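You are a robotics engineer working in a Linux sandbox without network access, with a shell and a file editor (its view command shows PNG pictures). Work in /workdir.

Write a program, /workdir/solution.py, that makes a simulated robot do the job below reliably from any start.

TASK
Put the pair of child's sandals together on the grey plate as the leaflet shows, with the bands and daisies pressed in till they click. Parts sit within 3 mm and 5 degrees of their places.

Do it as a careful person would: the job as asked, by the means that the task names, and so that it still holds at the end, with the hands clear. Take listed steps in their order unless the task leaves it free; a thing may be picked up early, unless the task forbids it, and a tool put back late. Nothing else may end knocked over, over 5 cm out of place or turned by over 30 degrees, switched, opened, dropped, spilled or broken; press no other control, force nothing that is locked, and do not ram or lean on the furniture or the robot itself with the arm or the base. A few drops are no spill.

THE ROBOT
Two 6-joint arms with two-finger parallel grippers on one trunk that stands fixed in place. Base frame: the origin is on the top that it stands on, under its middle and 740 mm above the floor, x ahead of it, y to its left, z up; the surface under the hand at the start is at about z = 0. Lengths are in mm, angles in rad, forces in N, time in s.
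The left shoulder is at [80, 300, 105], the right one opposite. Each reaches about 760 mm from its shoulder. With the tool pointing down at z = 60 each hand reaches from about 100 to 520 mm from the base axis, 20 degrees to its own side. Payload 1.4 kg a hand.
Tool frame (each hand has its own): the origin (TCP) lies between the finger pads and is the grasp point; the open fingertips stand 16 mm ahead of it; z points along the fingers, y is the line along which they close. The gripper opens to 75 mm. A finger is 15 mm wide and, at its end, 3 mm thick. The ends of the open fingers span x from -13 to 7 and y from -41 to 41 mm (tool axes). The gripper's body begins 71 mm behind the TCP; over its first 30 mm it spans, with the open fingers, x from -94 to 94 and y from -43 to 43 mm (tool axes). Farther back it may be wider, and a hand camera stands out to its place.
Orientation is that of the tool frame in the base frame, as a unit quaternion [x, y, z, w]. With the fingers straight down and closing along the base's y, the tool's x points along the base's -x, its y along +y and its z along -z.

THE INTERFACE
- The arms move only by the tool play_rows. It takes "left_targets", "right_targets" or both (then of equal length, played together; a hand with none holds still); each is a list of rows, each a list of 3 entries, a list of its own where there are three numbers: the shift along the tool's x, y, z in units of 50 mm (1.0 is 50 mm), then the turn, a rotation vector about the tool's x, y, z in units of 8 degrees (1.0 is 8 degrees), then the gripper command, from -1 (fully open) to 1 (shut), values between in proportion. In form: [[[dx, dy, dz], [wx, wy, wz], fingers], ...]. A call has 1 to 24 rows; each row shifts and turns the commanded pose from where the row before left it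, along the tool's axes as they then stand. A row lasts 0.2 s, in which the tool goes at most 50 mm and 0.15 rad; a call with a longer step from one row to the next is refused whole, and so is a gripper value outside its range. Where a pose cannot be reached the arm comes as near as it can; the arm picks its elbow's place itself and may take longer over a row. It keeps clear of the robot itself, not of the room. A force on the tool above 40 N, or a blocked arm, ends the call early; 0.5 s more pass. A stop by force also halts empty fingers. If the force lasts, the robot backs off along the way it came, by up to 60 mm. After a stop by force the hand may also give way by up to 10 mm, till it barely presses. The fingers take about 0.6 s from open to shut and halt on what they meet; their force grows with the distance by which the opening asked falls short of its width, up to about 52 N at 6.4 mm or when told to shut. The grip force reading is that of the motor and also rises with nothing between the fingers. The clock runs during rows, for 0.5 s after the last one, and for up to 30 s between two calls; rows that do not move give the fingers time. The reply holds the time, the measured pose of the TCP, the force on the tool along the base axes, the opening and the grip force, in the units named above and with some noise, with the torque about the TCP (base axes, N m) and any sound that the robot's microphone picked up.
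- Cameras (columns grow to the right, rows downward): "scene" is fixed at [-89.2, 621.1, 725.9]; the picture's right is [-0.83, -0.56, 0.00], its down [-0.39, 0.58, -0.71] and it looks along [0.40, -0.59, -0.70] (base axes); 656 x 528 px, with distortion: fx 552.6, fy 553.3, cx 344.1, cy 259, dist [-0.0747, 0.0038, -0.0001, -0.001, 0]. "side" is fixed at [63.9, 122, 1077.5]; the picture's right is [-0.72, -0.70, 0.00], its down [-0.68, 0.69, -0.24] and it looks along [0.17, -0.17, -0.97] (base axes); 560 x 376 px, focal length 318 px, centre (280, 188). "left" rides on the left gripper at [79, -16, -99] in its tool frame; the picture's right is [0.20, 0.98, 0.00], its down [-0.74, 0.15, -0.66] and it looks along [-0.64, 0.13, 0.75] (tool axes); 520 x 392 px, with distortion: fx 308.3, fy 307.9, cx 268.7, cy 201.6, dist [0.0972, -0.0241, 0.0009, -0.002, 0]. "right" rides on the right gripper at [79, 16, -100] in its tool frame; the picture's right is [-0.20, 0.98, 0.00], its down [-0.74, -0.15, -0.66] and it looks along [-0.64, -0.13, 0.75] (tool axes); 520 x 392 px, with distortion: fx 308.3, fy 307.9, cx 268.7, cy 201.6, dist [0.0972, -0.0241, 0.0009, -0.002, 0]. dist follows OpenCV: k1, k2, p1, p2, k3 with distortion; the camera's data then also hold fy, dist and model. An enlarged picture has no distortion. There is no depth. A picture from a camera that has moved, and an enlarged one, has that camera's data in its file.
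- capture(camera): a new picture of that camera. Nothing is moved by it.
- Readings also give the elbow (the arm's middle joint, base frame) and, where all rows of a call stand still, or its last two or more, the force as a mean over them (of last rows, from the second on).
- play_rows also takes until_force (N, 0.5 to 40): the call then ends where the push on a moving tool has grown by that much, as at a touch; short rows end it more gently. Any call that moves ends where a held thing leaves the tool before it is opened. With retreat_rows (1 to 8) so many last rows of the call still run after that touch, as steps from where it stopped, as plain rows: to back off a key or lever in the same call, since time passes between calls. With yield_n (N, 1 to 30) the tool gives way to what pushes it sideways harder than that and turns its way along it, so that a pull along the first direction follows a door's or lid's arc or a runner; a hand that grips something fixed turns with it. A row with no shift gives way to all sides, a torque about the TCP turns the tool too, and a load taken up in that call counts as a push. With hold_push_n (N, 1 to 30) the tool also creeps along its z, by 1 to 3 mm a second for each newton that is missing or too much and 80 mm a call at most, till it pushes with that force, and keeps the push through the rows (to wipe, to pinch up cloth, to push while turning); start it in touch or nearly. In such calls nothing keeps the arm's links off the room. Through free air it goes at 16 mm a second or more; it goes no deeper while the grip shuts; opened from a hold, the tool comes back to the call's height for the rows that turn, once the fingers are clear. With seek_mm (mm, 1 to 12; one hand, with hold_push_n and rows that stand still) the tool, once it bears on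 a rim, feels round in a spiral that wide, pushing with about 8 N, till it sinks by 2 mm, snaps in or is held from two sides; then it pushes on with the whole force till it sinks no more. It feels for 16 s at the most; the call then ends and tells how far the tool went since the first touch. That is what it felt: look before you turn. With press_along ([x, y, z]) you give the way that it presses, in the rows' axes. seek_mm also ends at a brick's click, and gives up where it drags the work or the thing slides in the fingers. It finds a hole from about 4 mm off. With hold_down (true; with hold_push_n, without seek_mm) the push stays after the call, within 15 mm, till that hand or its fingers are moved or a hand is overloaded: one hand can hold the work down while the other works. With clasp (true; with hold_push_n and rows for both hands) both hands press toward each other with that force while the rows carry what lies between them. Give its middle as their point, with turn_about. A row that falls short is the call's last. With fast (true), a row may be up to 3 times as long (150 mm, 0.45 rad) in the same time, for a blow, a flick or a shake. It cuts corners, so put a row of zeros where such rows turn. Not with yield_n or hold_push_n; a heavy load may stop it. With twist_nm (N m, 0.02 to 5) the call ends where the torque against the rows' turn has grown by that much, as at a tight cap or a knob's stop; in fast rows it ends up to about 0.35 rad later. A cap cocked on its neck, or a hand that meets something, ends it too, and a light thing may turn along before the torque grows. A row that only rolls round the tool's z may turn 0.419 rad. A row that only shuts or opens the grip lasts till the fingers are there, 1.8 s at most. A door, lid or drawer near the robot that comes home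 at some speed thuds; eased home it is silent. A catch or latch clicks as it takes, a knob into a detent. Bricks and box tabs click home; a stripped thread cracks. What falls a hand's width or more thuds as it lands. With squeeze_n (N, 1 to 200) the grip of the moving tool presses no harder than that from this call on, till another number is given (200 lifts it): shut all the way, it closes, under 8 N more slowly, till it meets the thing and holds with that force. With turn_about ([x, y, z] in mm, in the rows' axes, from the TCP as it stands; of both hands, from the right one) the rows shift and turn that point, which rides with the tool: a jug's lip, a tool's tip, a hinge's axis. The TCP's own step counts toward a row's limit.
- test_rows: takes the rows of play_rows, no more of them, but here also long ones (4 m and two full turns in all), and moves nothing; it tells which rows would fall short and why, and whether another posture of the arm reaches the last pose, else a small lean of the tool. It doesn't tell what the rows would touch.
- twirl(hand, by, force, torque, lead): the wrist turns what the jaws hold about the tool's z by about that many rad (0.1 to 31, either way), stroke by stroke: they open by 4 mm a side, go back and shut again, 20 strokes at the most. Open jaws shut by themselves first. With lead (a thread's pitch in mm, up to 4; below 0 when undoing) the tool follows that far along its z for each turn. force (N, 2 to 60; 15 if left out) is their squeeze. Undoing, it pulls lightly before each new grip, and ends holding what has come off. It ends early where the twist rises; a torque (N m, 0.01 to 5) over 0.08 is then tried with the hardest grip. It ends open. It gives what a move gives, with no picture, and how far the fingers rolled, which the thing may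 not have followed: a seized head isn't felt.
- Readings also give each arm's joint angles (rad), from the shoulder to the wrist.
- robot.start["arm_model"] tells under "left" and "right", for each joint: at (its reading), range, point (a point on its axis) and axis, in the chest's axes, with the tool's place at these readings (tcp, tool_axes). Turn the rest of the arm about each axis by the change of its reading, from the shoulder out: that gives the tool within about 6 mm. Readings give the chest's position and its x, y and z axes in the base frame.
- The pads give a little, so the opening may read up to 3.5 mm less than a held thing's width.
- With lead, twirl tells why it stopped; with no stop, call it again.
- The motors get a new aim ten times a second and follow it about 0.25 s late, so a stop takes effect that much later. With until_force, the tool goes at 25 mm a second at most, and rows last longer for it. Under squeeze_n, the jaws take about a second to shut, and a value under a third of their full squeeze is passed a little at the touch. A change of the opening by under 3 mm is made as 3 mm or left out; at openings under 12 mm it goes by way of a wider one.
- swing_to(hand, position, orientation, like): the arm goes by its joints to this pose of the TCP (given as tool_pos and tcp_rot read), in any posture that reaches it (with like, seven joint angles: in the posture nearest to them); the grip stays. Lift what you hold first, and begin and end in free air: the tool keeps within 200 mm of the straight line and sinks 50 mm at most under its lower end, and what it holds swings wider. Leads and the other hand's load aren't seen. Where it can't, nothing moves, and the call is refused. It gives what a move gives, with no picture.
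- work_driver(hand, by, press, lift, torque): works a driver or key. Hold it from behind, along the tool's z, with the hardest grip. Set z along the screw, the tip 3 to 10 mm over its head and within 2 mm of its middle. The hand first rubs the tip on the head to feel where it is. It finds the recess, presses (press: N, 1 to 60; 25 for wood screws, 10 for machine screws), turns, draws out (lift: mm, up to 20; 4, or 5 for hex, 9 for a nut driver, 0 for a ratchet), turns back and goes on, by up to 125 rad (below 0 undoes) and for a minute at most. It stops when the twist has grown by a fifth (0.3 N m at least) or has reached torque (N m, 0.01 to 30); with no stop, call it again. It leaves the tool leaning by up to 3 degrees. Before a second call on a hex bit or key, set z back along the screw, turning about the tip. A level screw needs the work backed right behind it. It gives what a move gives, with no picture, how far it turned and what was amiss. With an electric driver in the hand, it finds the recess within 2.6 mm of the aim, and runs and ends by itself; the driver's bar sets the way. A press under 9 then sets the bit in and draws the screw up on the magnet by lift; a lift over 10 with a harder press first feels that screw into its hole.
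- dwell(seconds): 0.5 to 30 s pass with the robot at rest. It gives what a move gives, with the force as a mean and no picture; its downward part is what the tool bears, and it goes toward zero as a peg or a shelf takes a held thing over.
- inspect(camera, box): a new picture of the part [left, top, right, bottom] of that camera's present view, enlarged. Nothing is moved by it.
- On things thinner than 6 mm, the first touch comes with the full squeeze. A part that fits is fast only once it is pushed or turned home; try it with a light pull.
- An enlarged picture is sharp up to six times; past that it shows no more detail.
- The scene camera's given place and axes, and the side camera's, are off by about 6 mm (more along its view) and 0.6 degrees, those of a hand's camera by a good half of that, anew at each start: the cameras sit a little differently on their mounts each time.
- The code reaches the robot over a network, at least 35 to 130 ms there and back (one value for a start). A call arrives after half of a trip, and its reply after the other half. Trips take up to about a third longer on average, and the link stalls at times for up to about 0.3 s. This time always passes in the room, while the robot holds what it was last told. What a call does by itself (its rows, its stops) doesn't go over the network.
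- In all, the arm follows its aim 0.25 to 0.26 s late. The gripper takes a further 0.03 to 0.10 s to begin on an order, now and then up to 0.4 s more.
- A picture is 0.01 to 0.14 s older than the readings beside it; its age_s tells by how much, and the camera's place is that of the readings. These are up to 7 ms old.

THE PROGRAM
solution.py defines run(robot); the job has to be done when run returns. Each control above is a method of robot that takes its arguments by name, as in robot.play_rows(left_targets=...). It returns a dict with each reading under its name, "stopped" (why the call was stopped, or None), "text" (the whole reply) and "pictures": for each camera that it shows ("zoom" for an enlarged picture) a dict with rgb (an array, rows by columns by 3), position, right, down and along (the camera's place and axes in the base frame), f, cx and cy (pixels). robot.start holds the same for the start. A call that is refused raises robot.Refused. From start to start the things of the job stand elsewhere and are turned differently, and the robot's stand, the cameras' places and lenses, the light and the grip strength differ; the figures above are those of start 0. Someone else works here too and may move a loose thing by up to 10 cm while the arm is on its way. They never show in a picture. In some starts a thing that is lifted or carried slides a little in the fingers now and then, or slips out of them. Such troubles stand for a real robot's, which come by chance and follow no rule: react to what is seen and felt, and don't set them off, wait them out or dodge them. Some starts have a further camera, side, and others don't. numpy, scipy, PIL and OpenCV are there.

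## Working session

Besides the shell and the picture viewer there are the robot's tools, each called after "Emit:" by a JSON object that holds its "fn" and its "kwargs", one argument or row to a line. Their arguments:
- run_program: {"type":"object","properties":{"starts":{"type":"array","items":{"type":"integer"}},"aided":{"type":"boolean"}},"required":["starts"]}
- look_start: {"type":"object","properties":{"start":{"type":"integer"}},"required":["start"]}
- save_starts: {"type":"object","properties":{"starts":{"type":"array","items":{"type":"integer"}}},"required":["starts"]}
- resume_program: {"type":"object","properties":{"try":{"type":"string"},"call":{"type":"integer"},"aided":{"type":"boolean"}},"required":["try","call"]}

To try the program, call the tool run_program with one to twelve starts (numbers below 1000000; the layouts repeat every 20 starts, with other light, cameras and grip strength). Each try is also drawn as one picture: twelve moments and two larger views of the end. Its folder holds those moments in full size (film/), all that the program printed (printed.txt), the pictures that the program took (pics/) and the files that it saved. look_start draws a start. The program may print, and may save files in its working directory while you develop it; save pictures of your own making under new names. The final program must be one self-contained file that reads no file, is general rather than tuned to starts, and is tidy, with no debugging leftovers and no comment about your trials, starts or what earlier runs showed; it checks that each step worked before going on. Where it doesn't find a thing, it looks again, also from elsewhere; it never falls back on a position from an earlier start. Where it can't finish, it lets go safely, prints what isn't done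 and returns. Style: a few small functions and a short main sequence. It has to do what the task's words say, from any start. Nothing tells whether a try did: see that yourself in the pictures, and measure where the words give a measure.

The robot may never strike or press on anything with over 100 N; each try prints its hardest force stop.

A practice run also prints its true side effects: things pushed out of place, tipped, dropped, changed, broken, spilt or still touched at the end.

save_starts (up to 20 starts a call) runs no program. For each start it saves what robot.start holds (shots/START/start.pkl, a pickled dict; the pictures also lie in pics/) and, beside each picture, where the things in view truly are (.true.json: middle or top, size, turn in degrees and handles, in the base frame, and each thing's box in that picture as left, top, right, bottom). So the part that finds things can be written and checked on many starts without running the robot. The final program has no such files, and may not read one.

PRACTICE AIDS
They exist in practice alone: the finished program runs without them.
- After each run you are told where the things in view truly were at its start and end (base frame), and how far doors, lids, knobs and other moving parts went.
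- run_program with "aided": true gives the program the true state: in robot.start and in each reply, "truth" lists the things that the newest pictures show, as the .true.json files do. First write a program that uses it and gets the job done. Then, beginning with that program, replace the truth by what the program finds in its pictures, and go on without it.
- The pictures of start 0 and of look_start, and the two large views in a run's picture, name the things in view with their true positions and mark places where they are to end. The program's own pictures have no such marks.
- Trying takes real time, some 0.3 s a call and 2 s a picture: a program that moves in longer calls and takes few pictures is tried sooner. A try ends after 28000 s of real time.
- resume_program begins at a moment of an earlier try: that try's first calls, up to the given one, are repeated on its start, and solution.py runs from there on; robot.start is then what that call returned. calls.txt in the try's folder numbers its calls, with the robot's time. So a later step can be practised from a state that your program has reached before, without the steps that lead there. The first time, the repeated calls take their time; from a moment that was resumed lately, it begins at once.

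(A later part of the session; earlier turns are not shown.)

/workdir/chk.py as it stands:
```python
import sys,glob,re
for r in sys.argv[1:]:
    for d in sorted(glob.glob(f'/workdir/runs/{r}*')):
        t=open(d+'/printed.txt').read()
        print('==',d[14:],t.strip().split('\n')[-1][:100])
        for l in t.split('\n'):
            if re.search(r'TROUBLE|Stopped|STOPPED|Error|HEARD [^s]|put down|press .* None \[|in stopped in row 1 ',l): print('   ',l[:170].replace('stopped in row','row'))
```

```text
truly, at the start (base frame, mm): sandal assembly plate middle [303.0, 61.0, 8.0], turned -90.0 degrees; left sandal tread middle [323.0, 257.0, 29.0], turned 0.0 degrees; left cork platform middle [323.0, 357.0, 23.0], turned 0.0 degrees; left footbed middle [323.0, 457.0, 19.0], turned 0.0 degrees; right sandal tread middle [238.0, -68.0, 24.0], turned -16.0 degrees; right cork platform middle [313.0, -216.0, 23.0], turned 1.0 degrees; right footbed middle [315.0, -316.0, 19.0], turned 1.0 degrees; instep band middle [578.0, 465.0, 8.0], turned 160.0 degrees; middle band middle [467.0, 203.0, 13.0], turned -50.0 degrees; left toe band middle [585.0, 358.0, 8.0], turned 26.0 degrees; daisy stud middle [453.0, 384.0, 15.0], turned 178.0 degrees; instep band middle [493.0, -322.0, 40.0], turned 1.0 degrees; middle band middle [488.0, -107.0, 32.0], turned 1.0 degrees; right toe band middle [491.0, -217.0, 31.0], turned 1.0 degrees; daisy stud middle [446.0, -231.0, 15.0], turned 105.0 degrees; left sandal parts board middle [365.0, 358.0, 11.0], turned -90.0 degrees
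truly, at the end (base frame, mm): sandal assembly plate middle [303.0, 61.0, 8.0], turned -90.0 degrees; left sandal tread middle [303.0, 112.0, 21.0], turned 0.0 degrees; left cork platform middle [303.0, 112.0, 21.0], turned 0.0 degrees; left footbed middle [303.0, 112.0, 31.0], turned 0.0 degrees; right sandal tread middle [303.0, 12.0, 21.0], turned 0.0 degrees; right cork platform middle [302.0, 12.0, 21.0], turned 0.0 degrees; right footbed middle [302.0, 12.0, 31.0], turned 0.0 degrees; instep band middle [297.0, 116.0, 51.0], turned 1.0 degrees; middle band middle [337.0, 112.0, 43.0], turned -180.0 degrees; left toe band middle [376.0, 110.0, 42.0], turned 0.0 degrees; daisy stud middle [376.0, 110.0, 64.0], turned -89.0 degrees; instep band middle [296.0, 8.0, 51.0], turned 180.0 degrees; middle band middle [336.0, 11.0, 43.0], turned 0.0 degrees; right toe band middle [375.0, 14.0, 42.0], turned -1.0 degrees; daisy stud middle [375.0, 14.0, 64.0], turned 89.0 degrees; left sandal parts board middle [367.0, 357.0, 11.0], turned -90.0 degrees
.2
[950]  refine 160 daisy 0.96/249 [0.0, 0.1, 0.8, -0.4, 0.6, -0.0] | footbed 0.95/61 [0.2, 0.2, 0.4, -0.0, -0.1, 0.1] | instep 0.91/59  | middle 0.97/124  | toe 0.97/184 
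[950]    miss [-0.1  0.2  1.1  0.   0.1 -0.3] 0.2
[958]  refine 161 daisy 0.96/116 [0.4, -0.5, -0.0, 0.0, 0.1, -0.2] | footbed 1.00/37 [0.5, -0.5, 0.0, 0.0, 0.1, -0.1] | instep 0.00/0  | middle 1.00/92  | toe 0.95/54 
[961]  refine 162 daisy 0.93/102 [0.8, 0.5, -0.2, -0.2, 0.1, 0.2] | footbed 1.00/36 [0.4, 0.4, 0.3, -0.0, 0.1, 0.4] | instep 0.00/0  | middle 1.00/90  | toe 0.98/41 
[963] over [-1.   -1.14  0.96 -0.19 -0.17 -0.08] [1.9, -1.5, 1.3]
[964] HEARD snap
[964] press left [ 0.26 -0.2   1.  ] 0.0 20 stopped in row 18 snap [-1.83  0.69 -3.08 -0.9  -1.08 -0.11] [-3.6, 4.1, 1.9]
[967]  refine 163 daisy 0.95/113 [0.5, 0.9, -1.8, -0.1, -0.0, 0.2] | footbed 1.00/36 [0.2, 0.5, -0.4, 0.1, 0.2, 0.1] | instep 0.00/0  | middle 0.96/87  | toe 1.00/42 
[967]    miss [-0.1  0.2 -0.4 -0.   0.4 -0.5] 0.2
Both sandals are put together.
.                                                                                                                                                                                                                                                                                                                                                                                                                                                                                                                                                                                                                                                                                                                                                                                                                                                                                                                                                                                                                                                                                                                                                                                                                                                                                                                                                                                                                                                                                                          
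clicks 8 troubles 0 errors 0 heard []

start 48: the program ran to its end; ended at 1150 s after 1007 calls; force stops 0; side effects: none; picture: runs/044_start48/film.png
truly, at the start (base frame, mm): sandal assembly plate middle [259.0, -20.0, 8.0], turned -90.0 degrees; left sandal tread middle [270.0, 160.0, 29.0], turned 0.0 degrees; left cork platform middle [271.0, 260.0, 23.0], turned 0.0 degrees; left footbed middle [272.0, 360.0, 19.0], turned 0.0 degrees; right sandal tread middle [273.0, -207.0, 29.0], turned 0.0 degrees; right cork platform middle [273.0, -307.0, 23.0], turned 0.0 degrees; right footbed middle [273.0, -407.0, 19.0], turned 0.0 degrees; instep band middle [513.0, 361.0, 8.0], turned -152.0 degrees; middle band middle [412.0, 20.0, 8.0], turned 3.0 degrees; left toe band middle [517.0, 260.0, 8.0], turned 15.0 degrees; daisy stud middle [410.0, 117.0, 15.0], turned 54.0 degrees; instep band middle [459.0, -439.0, 19.0], turned 105.0 degrees; middle band middle [451.0, -203.0, 32.0], turned 0.0 degrees; right toe band middle [451.0, -313.0, 31.0], turned 0.0 degrees; daisy stud middle [411.0, -170.0, 15.0], turned 117.0 degrees; right sandal parts board middle [315.0, -308.0, 11.0], turned -90.0 degrees
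truly, at the end (base frame, mm): sandal assembly plate middle [259.0, -20.0, 8.0], turned -90.0 degrees; left sandal tread middle [258.0, 29.0, 21.0], turned 0.0 degrees; left cork platform middle [257.0, 29.0, 21.0], turned 0.0 degrees; left footbed middle [257.0, 29.0, 31.0], turned 0.0 degrees; right sandal tread middle [259.0, -71.0, 21.0], turned 0.0 degrees; right cork platform middle [259.0, -71.0, 21.0], turned 0.0 degrees; right footbed middle [259.0, -71.0, 31.0], turned 0.0 degrees; instep band middle [251.0, 33.0, 51.0], turned 1.0 degrees; middle band middle [291.0, 30.0, 43.0], turned -180.0 degrees; left toe band middle [330.0, 27.0, 42.0], turned 0.0 degrees; daisy stud middle [330.0, 27.0, 64.0], turned -165.0 degrees; instep band middle [253.0, -75.0, 51.0], turned 180.0 degrees; middle band middle [293.0, -72.0, 43.0], turned 0.0 degrees; right toe band middle [331.0, -70.0, 42.0], turned 0.0 degrees; daisy stud middle [331.0, -70.0, 64.0], turned 152.0 degrees; duster middle [214.0, 505.0, 19.0], its own corners [[283.0, 550.0, 1.0], [262.0, 476.0, 18.0], [124.0, 454.0, 1.0], [127.0, 536.0, 11.0]], 24% lying open
989]  refine 164 daisy 1.00/251 [0.2, -0.2, 0.8, 0.1, 0.7, 2.3] | footbed 0.25/6 [0.1, -0.4, 0.4, 0.0, 0.0, -0.0] | instep 1.00/2  | middle 0.93/172  | toe 0.98/169 
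[989]    miss [-0.2 -0.1  0.9  0.2  0.   2.3] 0.3
[996]  refine 165 daisy 0.98/121 [0.4, -1.0, -0.2, 0.6, 0.3, 0.1] | footbed 1.00/39 [0.3, -0.7, 0.0, 0.1, 0.1, 0.0] | instep 0.00/0  | middle 0.97/84  | toe 1.00/37 
[999]  refine 166 daisy 0.90/109 [0.4, -0.3, 0.6, 0.1, 0.0, 0.1] | footbed 1.00/38 [0.5, -0.4, 0.7, -0.0, -0.1, 0.0] | instep 0.00/0  | middle 0.95/83  | toe 1.00/38 
[1001] over [-0.79  1.23  0.12  0.02  0.31  0.07] [0.0, 0.7, 1.3]
[1002] HEARD snap
[1002] press right [0.3  0.22 1.  ] 0.0 20 stopped in row 14 snap [-0.02 -0.25 -2.76  0.93 -1.1  -0.07] [-4.0, -2.2, 3.4]
[1005]  refine 167 daisy 0.98/121 [-0.4, -0.6, -0.7, -0.2, -0.0, 0.2] | footbed 1.00/38 [-0.2, -0.2, -0.3, 0.0, -0.1, 0.2] | instep 0.00/0  | middle 0.97/84  | toe 1.00/38 
[1005]    miss [ 0.1  0.6  0.3 -0.2 -0.3  2.4] 0.6
Both sandals are put together.
.                                                                                                                                                                                                                                                                                                                                                                                                                                                                                                                                                                                                                                                                                                                                                                                                                                                                                                                                                                                                                                                                                                                                                                                                                                                                                                                                                                                                                                                                                                          
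clicks 8 troubles 2 errors 0 heard []

start 49: the program ran to its end; ended at 1483 s after 1191 calls; force stops 0; side effects: none; picture: runs/044_start49/film.png
truly, at the start (base frame, mm): sandal assembly plate middle [264.0, 24.0, 8.0], turned -96.0 degrees; left sandal tread middle [273.0, 207.0, 29.0], turned 0.0 degrees; left cork platform middle [273.0, 307.0, 23.0], turned 0.0 degrees; left footbed middle [273.0, 407.0, 19.0], turned 0.0 degrees; right sandal tread middle [179.0, -113.0, 21.0], turned -155.0 degrees; right cork platform middle [260.0, -272.0, 23.0], turned 3.0 degrees; right footbed middle [264.0, -372.0, 19.0], turned 3.0 degrees; instep band middle [513.0, 432.0, 8.0], turned -23.0 degrees; middle band middle [443.0, 257.0, 30.0], turned -95.0 degrees; left toe band middle [495.0, 335.0, 8.0], turned 78.0 degrees; daisy stud middle [429.0, 138.0, 12.0], turned 177.0 degrees; instep band middle [442.0, -375.0, 40.0], turned 3.0 degrees; middle band middle [433.0, -160.0, 32.0], turned 3.0 degrees; right toe band middle [438.0, -270.0, 31.0], turned 3.0 degrees; daisy stud middle [386.0, -180.0, 15.0], turned -80.0 degrees; left sandal parts board middle [315.0, 308.0, 11.0], turned -90.0 degrees
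truly, at the end (base frame, mm): sandal assembly plate middle [264.0, 24.0, 8.0], turned -96.0 degrees; left sandal tread middle [268.0, 75.0, 21.0], turned -5.0 degrees; left cork platform middle [267.0, 75.0, 21.0], turned -5.0 degrees; left footbed middle [267.0, 75.0, 31.0], turned -5.0 degrees; right sandal tread middle [258.0, -24.0, 21.0], turned -5.0 degrees; right cork platform middle [258.0, -24.0, 21.0], turned -5.0 degrees; right footbed middle [258.0, -24.0, 31.0], turned -5.0 degrees; instep band middle [261.0, 79.0, 51.0], turned -5.0 degrees; middle band middle [301.0, 72.0, 43.0], turned -5.0 degrees; left toe band middle [339.0, 66.0, 42.0], turned -5.0 degrees; daisy stud middle [168.0, 169.0, 15.0], turned 42.0 degrees; instep band middle [251.0, -27.0, 51.0], turned -5.0 degrees; middle band middle [291.0, -27.0, 43.0], turned 175.0 degrees; right toe band middle [330.0, -28.0, 42.0], turned -5.0 degrees; daisy stud middle [330.0, -28.0, 64.0], turned 145.0 degrees; left sandal parts board middle [315.0, 308.0, 11.0], turned -90.0 degrees
.9, 0.4, -0.4]
[1128]  refine 181 daisy 0.00/0 [0.2, -0.1, 0.2, -0.0, -0.0, 0.0]
[1131] TROUBLE it is not where it should be None
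[1142]  refine 182 daisy 0.85/100 [0.1, -0.4, -0.4, -3.0, -0.3, 0.3]
[1142] hand over [0. 0. 3.] 22.9 [ 340.   -3.  126.   27. -111.  121.]
[1149]  refine 183 daisy 0.76/25 [-0.4, 0.9, 0.2, 2.7, 0.2, -0.0]
[1153]  refine 184 daisy 0.00/0 [0.2, -0.1, 0.3, -0.0, -0.1, -0.0]
[1156] TROUBLE it is not where it should be None
[1167]  refine 185 daisy 0.85/100 [-0.3, -0.5, -0.3, -2.5, -0.2, 0.2]
[1167] hand over [0. 0. 3.] 22.9 [ 340.   -3.  126.   27. -111.  121.]
[1174]  refine 186 daisy 0.70/23 [-0.4, 0.4, -0.1, 1.4, 0.4, -0.6]
[1174]  refine 187 daisy 0.67/22 [-0.0, 0.3, 0.2, 0.6, -0.1, 0.5]
[1178]  refine 188 daisy 1.00/3 [0.0, -0.0, 0.1, -0.0, -0.0, 0.0]
[1181] TROUBLE it is not where it should be None
[1181] put down [ 160.  170.   19. -152.  -16.  -13.]
[1185] way left 2
Stopped: the left daisy could not be set in: it is not where it should be. Not done: left daisy
.                                                                                                                                                                                                                                                                                                                                                                                                                                                                                                                                                                                                                                                                                                                                                                                                                                                                                                                                                                                                                                                                                                                                                                                                                                                                                                                                                                                                                                                                                                          
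clicks 7 troubles 12 errors 0 heard []

start 50: the program ran to its end; ended at 1208 s after 1066 calls; force stops 0; side effects: none; picture: runs/044_start50/film.png
truly, at the start (base frame, mm): sandal assembly plate middle [330.0, -75.0, 8.0], turned -90.0 degrees; left sandal tread middle [275.0, 54.0, 26.0], turned 42.0 degrees; left cork platform middle [323.0, 207.0, 23.0], turned 0.0 degrees; left footbed middle [323.0, 307.0, 19.0], turned 0.0 degrees; right sandal tread middle [269.0, -236.0, 26.0], turned -179.0 degrees; right cork platform middle [317.0, -365.0, 23.0], turned 3.0 degrees; right footbed middle [322.0, -465.0, 19.0], turned 3.0 degrees; instep band middle [478.0, 372.0, 13.0], turned -114.0 degrees; middle band middle [501.0, 103.0, 32.0], turned 0.0 degrees; left toe band middle [546.0, 220.0, 25.0], turned 86.0 degrees; daisy stud middle [462.0, 93.0, 15.0], turned -29.0 degrees; instep band middle [553.0, -469.0, 8.0], turned -166.0 degrees; middle band middle [490.0, -252.0, 32.0], turned 3.0 degrees; right toe band middle [495.0, -362.0, 31.0], turned 3.0 degrees; daisy stud middle [453.0, -300.0, 17.0], turned -92.0 degrees; right sandal parts board middle [359.0, -363.0, 11.0], turned -87.0 degrees
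truly, at the end (base frame, mm): sandal assembly plate middle [330.0, -75.0, 8.0], turned -90.0 degrees; left sandal tread middle [329.0, -25.0, 21.0], turned 0.0 degrees; left cork platform middle [328.0, -26.0, 21.0], turned 0.0 degrees; left footbed middle [328.0, -25.0, 31.0], turned 0.0 degrees; right sandal tread middle [329.0, -124.0, 21.0], turned 0.0 degrees; right cork platform middle [330.0, -124.0, 21.0], turned 0.0 degrees; right footbed middle [329.0, -124.0, 31.0], turned 0.0 degrees; instep band middle [322.0, -22.0, 51.0], turned 1.0 degrees; middle band middle [362.0, -25.0, 43.0], turned 1.0 degrees; left toe band middle [401.0, -27.0, 42.0], turned 0.0 degrees; daisy stud middle [401.0, -27.0, 64.0], turned -30.0 degrees; instep band middle [324.0, -128.0, 51.0], turned 0.0 degrees; middle band middle [363.0, -124.0, 43.0], turned 0.0 degrees; right toe band middle [402.0, -122.0, 42.0], turned -180.0 degrees; daisy stud middle [402.0, -122.0, 64.0], turned -90.0 degrees; duster middle [264.0, 455.0, 19.0], its own corners [[333.0, 500.0, 1.0], [312.0, 426.0, 18.0], [174.0, 404.0, 1.0], [177.0, 486.0, 11.0]], 24% lying open
ine 165 daisy 0.98/113 [-0.9, -0.3, 0.8, 0.2, 0.2, -0.0] | footbed 0.76/22 [-0.1, -0.2, 0.0, 0.1, -0.4, -0.0] | instep 0.90/55  | middle 0.93/158  | toe 0.91/111 
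[1048]    miss [ 0.7  0.5  2.9  0.5 -0.3  0.1] 0.9
[1055]  refine 166 daisy 1.00/125 [-0.9, -0.2, -0.2, 0.0, -0.0, 0.4] | footbed 0.54/20 [-0.4, -0.2, 1.7, 0.0, 0.1, 0.3] | instep 0.00/0  | middle 0.96/82  | toe 1.00/35 
[1058]  refine 167 daisy 0.95/115 [0.2, -0.2, 0.1, 0.0, 0.1, 0.1] | footbed 0.55/21 [0.2, -0.3, 0.5, 0.1, 0.1, -0.1] | instep 0.00/0  | middle 0.93/78  | toe 1.00/36 
[1060] over [-1.49 -1.04 -1.54 -0.06  0.06 -0.01] [5.3, 1.6, 1.5]
[1061] HEARD snap
[1061] press right [0.27 0.2  1.  ] 0.0 20 stopped in row 17 snap [-1.62 -1.74 -3.03  0.83 -1.6  -0.1 ] [-0.4, -1.2, 5.0]
[1064]  refine 168 daisy 0.98/126 [0.1, -1.4, -1.4, -0.2, 0.1, -0.2] | footbed 0.54/20 [0.0, -0.9, -0.3, 0.1, 0.2, -0.1] | instep 0.00/0  | middle 0.96/80  | toe 0.94/34 
[1064]    miss [-0.3  0.1  0.2  0.2 -0.5  0.4] 0.2
Both sandals are put together.
.                                                                                                                                                                                                                                                                                                                                                                                                                                                                                                                                                                                                                                                                                                                                                                                                                                                                                                                                                                                                                                                                                                                                                                                                                                                                                                                                                                                                                                                                                                          
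clicks 8 troubles 3 errors 0 heard []

start 51: the program ran to its end; ended at 1194 s after 1038 calls; force stops 0; side effects: none; picture: runs/044_start51/film.png
truly, at the start (base frame, mm): sandal assembly plate middle [280.0, 25.0, 8.0], turned -90.0 degrees; left sandal tread middle [238.0, 200.0, 29.0], turned 4.0 degrees; left cork platform middle [273.0, 307.0, 23.0], turned 0.0 degrees; left footbed middle [273.0, 407.0, 19.0], turned 0.0 degrees; right sandal tread middle [286.0, -135.0, 26.0], turned 6.0 degrees; right cork platform middle [262.0, -271.0, 23.0], turned 6.0 degrees; right footbed middle [271.0, -370.0, 19.0], turned 6.0 degrees; instep band middle [469.0, 457.0, 9.0], turned -135.0 degrees; middle band middle [503.0, 278.0, 8.0], turned 41.0 degrees; left toe band middle [451.0, 313.0, 31.0], turned 0.0 degrees; daisy stud middle [399.0, 152.0, 7.0], turned -155.0 degrees; instep band middle [508.0, -333.0, 30.0], turned -98.0 degrees; middle band middle [466.0, -172.0, 22.0], turned 5.0 degrees; right toe band middle [430.0, -310.0, 16.0], turned -179.0 degrees; daisy stud middle [383.0, -209.0, 21.0], turned -84.0 degrees; left sandal parts board middle [315.0, 308.0, 11.0], turned -90.0 degrees
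truly, at the end (base frame, mm): sandal assembly plate middle [280.0, 25.0, 8.0], turned -90.0 degrees; left sandal tread middle [279.0, 75.0, 21.0], turned 0.0 degrees; left cork platform middle [279.0, 74.0, 21.0], turned 0.0 degrees; left footbed middle [278.0, 74.0, 31.0], turned 0.0 degrees; right sandal tread middle [280.0, -24.0, 21.0], turned -1.0 degrees; right cork platform middle [280.0, -24.0, 21.0], turned -1.0 degrees; right footbed middle [280.0, -25.0, 31.0], turned -1.0 degrees; instep band middle [273.0, 78.0, 51.0], turned 0.0 degrees; middle band middle [313.0, 74.0, 43.0], turned -180.0 degrees; left toe band middle [351.0, 72.0, 42.0], turned -180.0 degrees; daisy stud middle [351.0, 72.0, 64.0], turned -149.0 degrees; instep band middle [273.0, -28.0, 51.0], turned 179.0 degrees; middle band middle [313.0, -25.0, 43.0], turned -1.0 degrees; right toe band middle [352.0, -23.0, 42.0], turned 179.0 degrees; daisy stud middle [352.0, -23.0, 64.0], turned -31.0 degrees; left sandal parts board middle [315.0, 308.0, 11.0], turned -90.0 degrees
refine 166 daisy 0.99/231 [0.7, 0.6, 1.2, 1.5, -0.3, -0.1] | footbed 0.78/51 [0.4, 0.4, 1.0, 0.1, -0.1, -0.1] | instep 1.00/5  | middle 0.94/169  | toe 0.98/168 
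[1020]    miss [-0.2 -0.1  0.8  0.1 -0.   0.5] 0.3
[1027]  refine 167 daisy 0.92/111 [0.5, 0.5, 0.3, -0.6, -0.2, -0.1] | footbed 0.74/29 [0.6, 0.6, -0.2, 0.0, 0.1, -0.0] | instep 0.00/0  | middle 1.00/85  | toe 1.00/37 
[1030]  refine 168 daisy 0.89/102 [0.0, 0.3, 0.3, -0.3, -0.0, -0.1] | footbed 0.73/27 [0.1, -0.0, 0.2, 0.1, 0.0, 0.1] | instep 0.00/0  | middle 1.00/84  | toe 0.97/35 
[1032] over [-0.38  0.68 -0.14  0.01  0.13 -0.05] [-4.3, 2.7, -2.2]
[1033] HEARD snap
[1033] press left [ 0.27 -0.21  1.  ] 0.7 20 stopped in row 13 snap [-2.47  0.47 -3.11 -0.9  -1.21 -0.21] [-2.4, 1.7, 3.1]
[1036]  refine 169 daisy 0.93/111 [0.2, 0.5, -0.7, 0.0, -0.1, 0.3] | footbed 0.72/28 [0.5, -0.2, -0.3, -0.0, 0.0, 0.1] | instep 0.00/0  | middle 1.00/87  | toe 1.00/38 
[1036]    miss [ 0.7 -0.1  1.   0.1  1.   0.4] 0.6
Both sandals are put together.
.                                                                                                                                                                                                                                                                                                                                                                                                                                                                                                                                                                                                                                                                                                                                                                                                                                                                                                                                                                                                                                                                                                                                                                                                                                                                                                                                                                                                                                                                                                          
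clicks 8 troubles 0 errors 0 heard []
```

```bash
cd /workdir; wc -l src/*.py; cat dev/cfg.json; python chk.py 044
```

```text
   136 src/a_kin.py
   219 src/b_shapes.py
   380 src/c_vision.py
   189 src/d_find.py
   128 src/e_robot.py
    75 src/f_scene.py
    91 src/g_survey.py
   145 src/h_room.py
   194 src/i_plan.py
   163 src/j_hands.py
   227 src/k_job.py
    33 src/l_main.py
  1980 total
{}
== 044_start40 clicks 8 troubles 1 errors 0 heard []
    [799] TROUBLE the fingers missed it None
== 044_start41 clicks 8 troubles 0 errors 0 heard []
== 044_start42 clicks 8 troubles 1 errors 0 heard []
    [631] TROUBLE it is not where it should be None
== 044_start43 clicks 8 troubles 1 errors 0 heard []
    [187] TROUBLE row 5 (left hand): the held thing left the tool; the commanded pose is now the measured one None
== 044_start44 clicks 8 troubles 0 errors 0 heard []
== 044_start45 clicks 7 troubles 12 errors 0 heard []
    [753] TROUBLE it is not where it should be None
    [931] TROUBLE it is not where it should be None
    [956] TROUBLE it is not where it should be None
    [981] TROUBLE it is not where it should be None
    [1008] TROUBLE it is not where it should be None
    [1033] TROUBLE it is not where it should be None
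    [1060] TROUBLE it is not where it should be None
    [1085] TROUBLE it is not where it should be None
    [1112] TROUBLE it is not where it should be None
    [1143] TROUBLE it is not where it should be None
    [1154] put down [219. 303.  13.  24. -21. 100.]
    [1232] press right [0.35 0.19 1.  ] 0.0 20 row 11 None [ 0.56 -0.15  0.78  0.44 -1.42 -0.13] [-3.4, -2.3, 4.1]
    [1241] press right [0.35 0.19 1.  ] 0.0 22 row 15 None [ 1.18  0.11  0.89  0.78 -1.46 -0.2 ] [-3.8, -2.7, 3.6]
    [1250] press right [0.35 0.19 1.  ] 0.4 25 row 15 None [ 2.61  0.38 -0.62  0.64 -2.02  0.23] [-1.0, -1.1, 6.4]
    [1260] press right [0.35 0.19 1.  ] 0.0 28 None None [  9.32  -0.81 -23.08   0.35  -5.47   0.52] [7.1, 1.0, 3.4]
    [1263] TROUBLE it is not where it should be None
    [1283] TROUBLE it is not where it should be None
    Stopped: the right daisy could not be set in: it is not where it should be. Not done: right daisy
== 044_start46 clicks 7 troubles 19 errors 0 heard [(893, 'thud')]
    [893] HEARD thud
    [897] TROUBLE it is not where it should be None
    [968] press right [0.24 0.16 1.  ] 0.0 20 row 14 None [ 0.61  0.99  1.65  1.54 -2.32  0.04] [-4.6, -3.4, 2.3]
    [977] press right [0.24 0.16 1.  ] 0.0 22 row 17 None [ 0.69 -0.22  1.84  1.75 -2.55 -0.11] [-5.7, -3.4, 2.0]
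    [986] press right [0.24 0.16 1.  ] 0.0 25 row 20 None [ 0.95  0.7   0.45  2.06 -2.86 -0.13] [-1.6, -1.1, 8.0]
    [996] press right [0.24 0.16 1.  ] 0.0 28 None None [ 11.26  -0.47 -21.95   0.98  -5.01  -0.23] [4.4, 1.6, 2.5]
    [999] TROUBLE it is not where it should be None
    [1029] TROUBLE it is not where it should be None
    [1119] TROUBLE it is nowhere to be seen None
    [1212] TROUBLE it is nowhere to be seen None
    [1305] TROUBLE it is nowhere to be seen None
    [1398] TROUBLE it is nowhere to be seen None
    [1491] TROUBLE it is nowhere to be seen None
    [1584] TROUBLE it is nowhere to be seen None
    [1677] TROUBLE it is nowhere to be seen None
    [1770] TROUBLE it is nowhere to be seen None
    [1863] TROUBLE it is nowhere to be seen None
    [1956] TROUBLE it is nowhere to be seen None
    [2049] TROUBLE it is nowhere to be seen None
    [2142] TROUBLE it is nowhere to be seen None
    [2235] TROUBLE it is nowhere to be seen None
    [2328] TROUBLE it is nowhere to be seen None
    [2421] TROUBLE it is nowhere to be seen None
    [2514] TROUBLE it is nowhere to be seen None
    Stopped: the right daisy could not be set in: it is nowhere to be seen. Not done: right daisy
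== 044_start47 clicks 8 troubles 0 errors 0 heard []
== 044_start48 clicks 8 troubles 2 errors 0 heard []
    [277] TROUBLE row 5 (left hand): the held thing left the tool; the commanded pose is now the measured one None
    [470] TROUBLE it is not where it should be None
== 044_start49 clicks 7 troubles 12 errors 0 heard []
    [906] TROUBLE it is not where it should be None
    [931] TROUBLE it is not where it should be None
    [956] TROUBLE it is not where it should be None
    [981] TROUBLE it is not where it should be None
    [1006] TROUBLE it is not where it should be None
    [1031] TROUBLE it is not where it should be None
    [1056] TROUBLE it is not where it should be None
    [1081] TROUBLE it is not where it should be None
    [1106] TROUBLE it is not where it should be None
    [1131] TROUBLE it is not where it should be None
    [1156] TROUBLE it is not where it should be None
    [1181] TROUBLE it is not where it should be None
    [1181] put down [ 160.  170.   19. -152.  -16.  -13.]
    Stopped: the left daisy could not be set in: it is not where it should be. Not done: left daisy
== 044_start50 clicks 8 troubles 3 errors 0 heard []
    [147] put down [158.  57.   0.  -0.  -0. -96.]
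    [496] TROUBLE it is not where it should be None
    [740] TROUBLE it is not where it should be None
    [763] TROUBLE the fingers missed it None
== 044_start51 clicks 8 troubles 0 errors 0 heard []
```

```bash
cd /workdir; cat src/k_job.py src/l_main.py
```

```text
# ---------------------------------------------------------------- the steps of the job

PROUD = {'daisy': 3.7, **dict.fromkeys(BANDS, 5), **dict.fromkeys(SOLES, 2.5)}
BASES = {'tread': 'plate', 'cork': 'tread', 'footbed': 'cork', 'daisy': 'toe', **dict.fromkeys(BANDS, 'footbed')}


class Part:
    """One part on its way into its place."""

    def __init__(self, hands, kind, side):
        self.hands, self.rig, self.scene = hands, hands.rig, hands.scene
        self.body, self.plate = self.scene.bodies[kind, side], self.scene.bodies['plate', None]
        self.base = self.scene.bodies.get((BASES[kind], side), self.plate)
        self.clicks_before, self.shunned, self.plan, self.turned, self.pressed = np.inf, [], None, np.eye(4), 0

    def goal(self):
        kind, side = self.body.kind, self.body.side
        across = peg_places(kind, side).mean(0) if kind in BANDS else (0, SIDE[side] * SOLE_OFFSET * (kind == 'tread'))
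        return self.base.where() @ shift(*across, {**THICKNESS, 'toe': SOCKET_TOP, 'plate': 0}[self.base.kind])

    def beneath(self):
        """The bodies of the work by which the part's place is seen."""
        work = [one for one in self.scene.others(self.body) if one.pose is self.plate.pose]
        covered = [(BASES[one.kind], one.side) for one in work if one.kind in SOLES]
        return [one for one in work if (one.kind, one.side) not in covered and (self.body.kind in SOLES or one.side == self.body.side)]

    def miss(self):
        """How far the part's holes or pegs are at the most beside their places, and how far above them."""
        marks = self.body.shape.marks
        off = apply(inv(self.goal() @ self.turned) @ self.hands.pose_of(self.body), marks) - marks
        return length(off[:, :2]).max(), off[:, 2].max()

    def clicked(self):
        return self.body.kind not in SOLES and self.rig.clicks > self.clicks_before

    def is_in(self):
        beside, above = self.miss()
        return self.clicked() or (beside < 2.8 and -2.5 < above < PROUD[self.body.kind])

    def is_home(self):
        return not self.body.holder and (self.is_in() if self.body.kind in SOLES else self.clicked())

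    def hinders(self, part):
        """How much of another part, or of its place, lies under this one."""
        points = apply(np.array([part.body.pose.T, part.goal()]), part.body.shape.cloud)
        return Relief([self.body]).hits(points, FINE).mean()

    def pick(self):
        hands, body, grasps = self.hands, self.body, self.plan.grasps
        side, i, skew = self.plan.pick(self.shunned)
        dbg('pick', body.kind, body.side, side, grasps.places[i], grasps.widths[i], 'tilt', np.degrees(np.arccos(-(body.pose.T @ grasps.poses[i])[2, 2])).round(), 'at', mmdeg(body.pose.T).round(), 'skew', mmdeg(skew)[3:], 'cost', grasps.costs[i])  #D
        self.shunned.append((side, i))
        hands.park(other(side))
        self.rig.set_fingers(side, grasps.openings[i])
        hands.bring(side, body.pose.T @ grasps.poses[i] @ skew @ grasps.back[i])
        hands.take(side, body, grasps, i, [side], skew)
        hands.lift(side, 30)
        hands.look_at(body, [side], sure=spread(4, 8))

    def hand_over(self, j, meeting):
        hands, body, grasps = self.hands, self.body, self.plan.grasps
        giver, taker, opening = body.holder, other(body.holder), grasps.openings[body.grasp]
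        dbg('hand over', grasps.places[j], grasps.widths[j], mmdeg(meeting).round())  #D
        hands.park(taker)
        hands.bring(giver, meeting @ inv(body.pose.T))
        self.rig.set_fingers(taker, grasps.openings[j])
        hands.bring(taker, hands.pose_of(body) @ grasps.before[j])
        hands.take(taker, body, grasps, j, [giver, taker])
        hands.let_go(giver, opening)
        hands.look_at(body, [giver, taker], sure=spread(4, 8))

    def put_down(self):
        hands, body, side = self.hands, self.body, self.body.holder
        tool = self.plan.resting_place(side, inv(body.pose.T), body.grasp) @ inv(body.pose.T)
        dbg('put down', mmdeg(tool @ body.pose.T).round())  #D
        hands.park(other(side))
        hands.bring(side, shift(z=35) @ tool)
        self.rig.go(side, shift(z=-5) @ tool, 3, until_force=8)
        hands.let_go(side, self.plan.grasps.openings[body.grasp])

    def tool_at(self, height):
        return self.goal() @ self.turned @ shift(z=height) @ inv(self.body.pose.T)

    def hover(self):
        """Brings the part over its place and the other hand's camera beside it; returns the cameras that see it."""
        hands, body, side, entry = self.hands, self.body, self.body.holder, ENTRY[self.body.kind]
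        hands.park(other(side))
        hands.bring(side, self.tool_at(entry + 24))
        points = apply(self.goal() @ self.turned @ shift(z=entry), some(body.shape.cloud, 60))
        low, *later = [hands.arm_at(side, T) for T in (self.tool_at(entry), self.tool_at(0), self.tool_at(0) @ shift(z=-STAND_OFF))]
        distances = 165 + .6 * body.shape.radius, 320
        return [side] + [other(side)] * hands.observe(other(side), points, distances, [hands.eye(side)], [low], later)

    def line_up(self, cameras, heights):
        """Brings the part just over its place in stages, with a look before each."""
        hands, body, entry = self.hands, self.body, ENTRY[self.body.kind]
        for height in heights:
            hands.look_at(body, cameras, self.beneath())
            dbg_miss(self)  #D
            hands.go(body.holder, self.tool_at(entry + height))
        for _ in range(3):
            if self.miss()[0] > 1:
                dbg_miss(self)  #D
                hands.go(body.holder, self.tool_at(entry + heights[-1]))

    def lower(self, cameras, aside):
        """Lowers the part, at first only so far that it cannot jam; tells whether it went in."""
        body, entry, self.clicks_before = self.body, ENTRY[self.body.kind], self.rig.clicks
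        for height, step in [(entry - 6.5, 10)] * (entry > 8) + [(-4, 6)]:
            self.rig.go(body.holder, shift(*aside) @ self.tool_at(height), step, until_force=11)
            dbg('in', self.rig.reply['stopped'] and self.rig.reply['stopped'][:17], self.rig.reply.get('heard'))  #D
            dbg_miss(self)  #D
            if self.clicked():
                return True
            self.hands.look_at(body, cameras, self.beneath())
            dbg_miss(self)  #D
            if height > 0 and self.miss()[1] > height + 3.5:
                return False
        return self.is_in()

    def press(self):
        """Pushes the part down with the fingertips till it clicks: each time harder, and against the way that it leaned."""
        hands, body = self.hands, self.body
        side, touch = self.plan.pressing()
        way = way_of_giving(side, self.rig.arms[side].angles(shift(*apply(body.pose.T, body.shape.crown)) @ touch))

        def tips_at(height):
            return shift(*apply(body.pose.T, body.shape.crown) + (height * way if height < 5 else height * UP)) @ touch

        hands.park(other(side))
        self.rig.set_fingers(side, PARTED[body.kind], squeeze_n=12)
        hands.bring(side, tips_at(30))
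        self.pressed, against = self.pressed + 1, np.zeros(2)
        for force in (20, 22, 25, 28):
            for height in (12, 4):
                hands.look_at(body, [side], self.beneath(), spread(1, 1.5))
                hands.go(side, tips_at(height))
            dbg('over', werr(self.rig.tool(side), tips_at(4)), self.rig.reply[side + '_ft_force'])  #D
            self.rig.go(side, shift(*against) @ tips_at(-26), 1.5, until_force=force)
            against -= .8 * np.clip((self.rig.tool(side) - tips_at(0))[:2, 3], -8, 8)
            dbg('press', side, way, self.rig.opening(side), force, self.rig.reply['stopped'] and self.rig.reply['stopped'][:17], self.rig.reply.get('heard'), werr(self.rig.tool(side), tips_at(0)), self.rig.reply[side + '_ft_force'])  #D
            self.rig.go(side, tips_at(25))
            if self.clicked():
                break
        hands.look_at(body, [side], self.beneath())
        dbg_miss(self)  #D

    def set_in(self):
        hands, body, side = self.hands, self.body, self.body.holder
        cameras = self.hover()
        for attempt, aside in enumerate([(0, 0), (0, 0), *circle(1.3, 4)]):
            self.line_up(cameras, (9, 3, 3)[attempt > 0:])
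            if self.lower(cameras, aside):
                hands.let_go(side, self.plan.grasps.releases[body.grasp])
                hands.look_at(body, cameras, self.beneath())
                dbg_miss(self)  #D
                return
            hands.lift(side, ENTRY[body.kind] + 12 - self.miss()[1])
            if self.plan.nearest_goal(side, inv(body.pose.T), body.grasp) is None:
                return
        self.put_down()

    def advance(self):
        """Takes the next step that the part's state calls for."""
        body = self.body
        self.plan = Planner(self.rig, body, self.goal(), Relief(self.scene.others(body)))
        if not body.holder:
            ready = body.kind not in SOLES and self.is_in() and self.pressed < 2 * len(self.shunned)
            return self.press() if ready else self.pick()
        hold = body.holder, inv(body.pose.T), body.grasp
        k = self.plan.nearest_goal(*hold)
        if k is not None:
            self.turned = inv(self.plan.goals[0]) @ self.plan.goals[k]
            return self.set_in()
        step = body.kind not in SOLES and self.plan.handover(*hold)
        return self.hand_over(*step) if step else self.put_down()

    def regain(self):
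        """Finds out where the part is after a step has failed."""
        hands, body, side = self.hands, self.body, self.body.holder
        if side:
            self.rig.set_fingers(side, 0)
            if hands.feels(side, self.plan.grasps.widths[body.grasp]):
                return self.find_in_hand()
            hands.let_go(side, 40)
            body.pose.T[2, 3] = UNSEEN
        hands.search(body)

    def find_in_hand(self):
        hands, body, side = self.hands, self.body, self.body.holder
        hands.park(other(side))
        hands.lift(side, np.clip(140 - self.rig.tool(side)[2, 3], 0, 40))
        place = apply(self.rig.tool(side), (0, 0, 15))
        seen = hands.observe(other(side), place + 25 * AROUND, (150, 250), [hands.eye(side)], [hands.arm_at(side, self.rig.tool(side))])
        cameras = [side] + [other(side)] * seen
        try:
            hands.look_at(body, cameras, sure=spread(6, 12))
        except Trouble:
            self.put_down()
            hands.search(body)

    def assemble(self):
        """Works on the part till it is home."""
        failed, reason, self.clicks_before = False, 'it would not go home', self.rig.clicks
        for _ in range(24):
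            try:
                self.regain() if failed else self.advance()
                failed = False
            except Exception as error:
                failed, reason = True, error
                dbg_error(error)  #D
                dbg('TROUBLE', error, self.rig.reply.get('heard'))  #D
            if self.is_home() and (self.clicked() or not failed):
                return self.join()
        if self.body.holder:
            with contextlib.suppress(Trouble):
                self.put_down()
        raise Trouble(f'the {self.body.side} {self.body.kind} could not be set in: {reason}')

    def join(self):
        """From now on the part moves with the plate."""
        goal = self.goal()
        off = six(inv(goal) @ self.hands.pose_of(self.body)) * (1, 1, 0, 0, 0, 1) * (self.body.kind in SOLES)
        self.body.local = inv(self.plate.pose.T) @ goal @ nudge(off)
        self.body.pose, self.body.holder = self.plate.pose, None


def in_order(hands):
    """The parts in the leaflet's order; of a pair, first the one that lies in the other's way."""
    for kind in ORDER:
        first, second = [Part(hands, kind, side) for side in SIDE]
        yield from (first, second) if first.hinders(second) >= second.hinders(first) else (second, first)


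def withdraw(hands):
    """Takes both hands away from the work; what one still holds is first lowered till it rests."""
    for side in SIDE:
        with contextlib.suppress(Trouble):
            if hands.load(side):
                hands.rig.go(side, shift(z=-hands.rig.tool(side)[2, 3]) @ hands.rig.tool(side), 4, until_force=8)
                hands.let_go(side, 75)
            hands.park(side)


def run(robot):
    rig, hands, to_do = Rig(robot), None, list(itertools.product(ORDER, SIDE))
    try:
        hands = Hands(rig, survey(rig))
        for part in in_order(hands):
            dbg_part(part)  #D
            part.assemble()
            to_do.remove((part.body.kind, part.body.side))
        print('Both sandals are put together.')
    except Exception as error:
        dbg_error(error)  #D
        print(f'Stopped: {error}. Not done:', ', '.join(f'{side} {kind}' for kind, side in to_do))
    if hands:
        withdraw(hands)
```

```bash
cd /workdir; cat src/j_hands.py
```

```text
# ---------------------------------------------------------------- moves and looks that mind the whole table

PARKED = np.array([-.5, -.3, 1.9, 1.4, 1.57, 0])
STEADY, LYING, HELD = spread((3, 3, .8), (.3, .3, 1.5)), spread(4, 4), spread(2.5, 3)
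AROUND = np.vstack([np.eye(3), -np.eye(3)])
SLIPS = [nudge(slip) for slip in np.vstack([np.eye(6), -np.eye(6), 2 * np.eye(6)[4], -2 * np.eye(6)[4]]) * spread(7, 14)]


class Hands:
    """The two hands, with what they hold and what they have to keep clear of."""

    def __init__(self, rig, scene):
        self.rig, self.scene = rig, scene

    def load(self, side):
        return next((body for body in self.scene.others() if body.holder == side), None)

    def pose_of(self, body):
        return body.origin(self.rig.postures)

    def eye(self, side):
        return (self.rig.tool(side) @ self.rig.arms[side].mount.T)[:3, 3]

    def arm_at(self, side, T, load=None):
        return Balls(arm_balls(self.rig.arms[side], self.rig.arms[side].angles(T), self.rig.opening(side), load))

    def obstacles(self, side):
        away = other(side)
        return [Relief(self.scene.others()), self.arm_at(away, self.rig.tool(away), self.load(away))]

    def go(self, side, T, step=15):
        stopped = self.rig.go(side, T, step)
        if stopped:
            raise Trouble(stopped)

    def lift(self, side, height):
        """Raises a hand straight up, and by the shoulder alone where that is out of reach."""
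        T = shift(z=height) @ self.rig.tool(side)
        stopped = self.rig.go(side, T, 8)
        if stopped == OUT_OF_REACH:
            stopped = self.rig.swing(side, [self.rig.postures[side].angles() - (0, (T - self.rig.tool(side))[2, 3] / 450, 0, 0, 0, 0)])
        if stopped:
            raise Trouble(stopped)

    def try_travel(self, side, angles, obstacles):
        """Moves an arm to joint angles if there is a free way; tells whether there was one."""
        posture = self.rig.postures[side]
        way = free_way(posture.arm, posture.angles(), angles, obstacles, posture.opening, self.load(side))
        stopped = way and self.rig.swing(side, way)
        dbg_way(side, way)  #D
        if stopped:
            raise Trouble(stopped)
        return bool(way)

    def travel(self, side, angles):
        if length(angles - self.rig.postures[side].angles()) > .06 and not self.try_travel(side, angles, self.obstacles(side)):
            self.lift(side, 25)
            if not self.try_travel(side, angles, self.obstacles(side)):
                raise Trouble('there is no free way')

    def bring(self, side, T):
        self.travel(side, self.rig.arms[side].angles(T))

    def observe(self, side, points, distances, other_eyes, screens=(), avoided=()):
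        """Brings a hand's camera to where it sees the points; tells whether there is such a place."""
        posture, obstacles, leaflet = self.rig.postures[side], self.obstacles(side), self.scene.bodies['leaflet', None]
        backdrop = Balls([(apply(leaflet.pose.T, leaflet.shape.cloud), 6)])
        if posture.opening < 70:
            self.rig.set_fingers(side, 75)
        for farther in (1, 1.25, 1.6):
            places = vantage(posture.arm, posture.angles(), points, [*obstacles, *screens, *avoided],
                             [obstacles[0], *screens], backdrop, np.multiply(distances, farther), other_eyes)
            if any(self.try_travel(side, angles, obstacles) for angles in itertools.islice(places, 4)):
                return True
        return False

    def pictures(self, sides, body, margin):
        points = apply(self.pose_of(body), some(body.shape.cloud, 100))
        return [self.rig.look(side, (points[:, None] + margin * AROUND).reshape(-1, 3)) for side in sides]

    def refine(self, views, body, beneath, sure):
        """Fits a body and the work beneath it to pictures; returns the share and the number of its edges that agree."""
        unknowns = [one.pose for one in [body, *beneath[:1]]]
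        for pose, certainty in zip(unknowns, (sure, STEADY)):
            pose.set(pose.T, certainty)
        dbg_record(self, views, body, beneath, sure)  #D
        before = [one.origin(views[0].postures) for one in [body, *beneath]]  #D
        sightings = track(self.scene.watch(views, [body, *beneath]), unknowns + plays(views), (6, 4, 2.5, 1.5, 1))
        dbg_refine(views, [body, *beneath], before, sightings)  #D
        return support(sightings, body)

    def look_at(self, body, sides, beneath=(), sure=HELD):
        """Corrects a body's pose from new pictures, also where it has slid a little."""
        views, expected = self.pictures(sides, body, 25 if beneath else 12), body.pose.T
        share, count = self.refine(views, body, beneath, sure)
        if share < .7:
            pivot = inv(expected) @ shift(z=10) if body.holder else shift(*body.shape.centre)
            new_share, new_count, T = self.scene.best_fit(body, views, expected @ pivot @ SLIPS @ inv(pivot))
            if new_share > max(share + .1, .6) and new_count > count:
                body.pose.T = T
                share, count = self.refine(views, body, beneath, sure)
        if share < .45 or count < 20:
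            body.pose.T = expected
            raise Trouble('it is not where it should be')

    def let_go(self, side, opening):
        """Opens the fingers and draws them back."""
        body = self.load(side)
        if body:
            body.pose, body.holder, body.local = Pose(self.pose_of(body), HELD), None, np.eye(4)
        self.rig.set_fingers(side, opening)
        self.rig.go(side, self.rig.tool(side) @ shift(z=-STAND_OFF))

    def take(self, side, body, grasps, i, cameras, skew=np.eye(4)):
        """Comes to a grasp in stages, with a look before each, and shuts the fingers."""
        rig, width, outside = self.rig, grasps.widths[i], self.rig.tool(side)
        try:
            for sure, short, step in ((LYING, 16, 12), (HELD, 0, 9)):
                self.look_at(body, cameras, sure=sure)
                aim = self.pose_of(body) @ grasps.poses[i] @ skew @ shift(z=-short)
                stopped = rig.go(side, aim, step, until_force=12)
            for _ in range(2):
                if not stopped and body.kind not in SOLES and length((aim - rig.tool(side))[:3, 3]) > 1.3:
                    dbg('  closing', werr(rig.tool(side), aim))  #D
                    stopped = rig.go(side, aim, until_force=8)
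            dbg('closed in', werr(rig.tool(side), aim), rig.reply['stopped'])  #D
            rig.set_fingers(side, 0, squeeze_n=12 if body.kind in SOLES else 30)
            dbg('grip', side, 'width', rig.opening(side), 'for', width, 'force', rig.reply[side + '_grip_force'])  #D
            if not self.feels(side, width):
                raise Trouble('the fingers missed it')
        except Trouble:
            rig.set_fingers(side, grasps.openings[i])
            rig.go(side, outside)
            raise
        body.holder, body.grasp, body.pose = side, i, Pose(inv(grasps.poses[i]), HELD)
        if body.kind == 'tread':
            squash = np.clip(rig.opening(side) / (width + 1), .85, 1)
            body.local = grasps.poses[i] @ np.diag([1, squash, 1, 1]) @ body.pose.T

    def feels(self, side, width):
        return max(width - 12, .4 * width) < self.rig.opening(side) < width + 8

    def park(self, *sides):
        for side in sides:
            self.travel(side, PARKED)

    def search(self, body):
        """Looks for a body around where it was, and then all over the table."""
        place, views, eyes = np.r_[body.pose.T[:2, 3], 20], [], []
        unknown = Balls([(place + at_height(circle(60, 8), 0), 60)])
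        for side in sorted(SIDE, key=lambda side: -SIDE[side] * place[1]):
            self.park(other(side))
            for _ in range(3):
                if self.observe(side, place + at_height(circle(100), 20), (250, 350), eyes, avoided=[unknown]):
                    views.append(self.rig.look(side))
                    eyes.append(self.eye(side))
            if views and self.scene.find(body, views):
                return
        self.park(*SIDE)
        if not self.scene.find(body, look_round(self.rig)):
            raise Trouble('it is nowhere to be seen')
```

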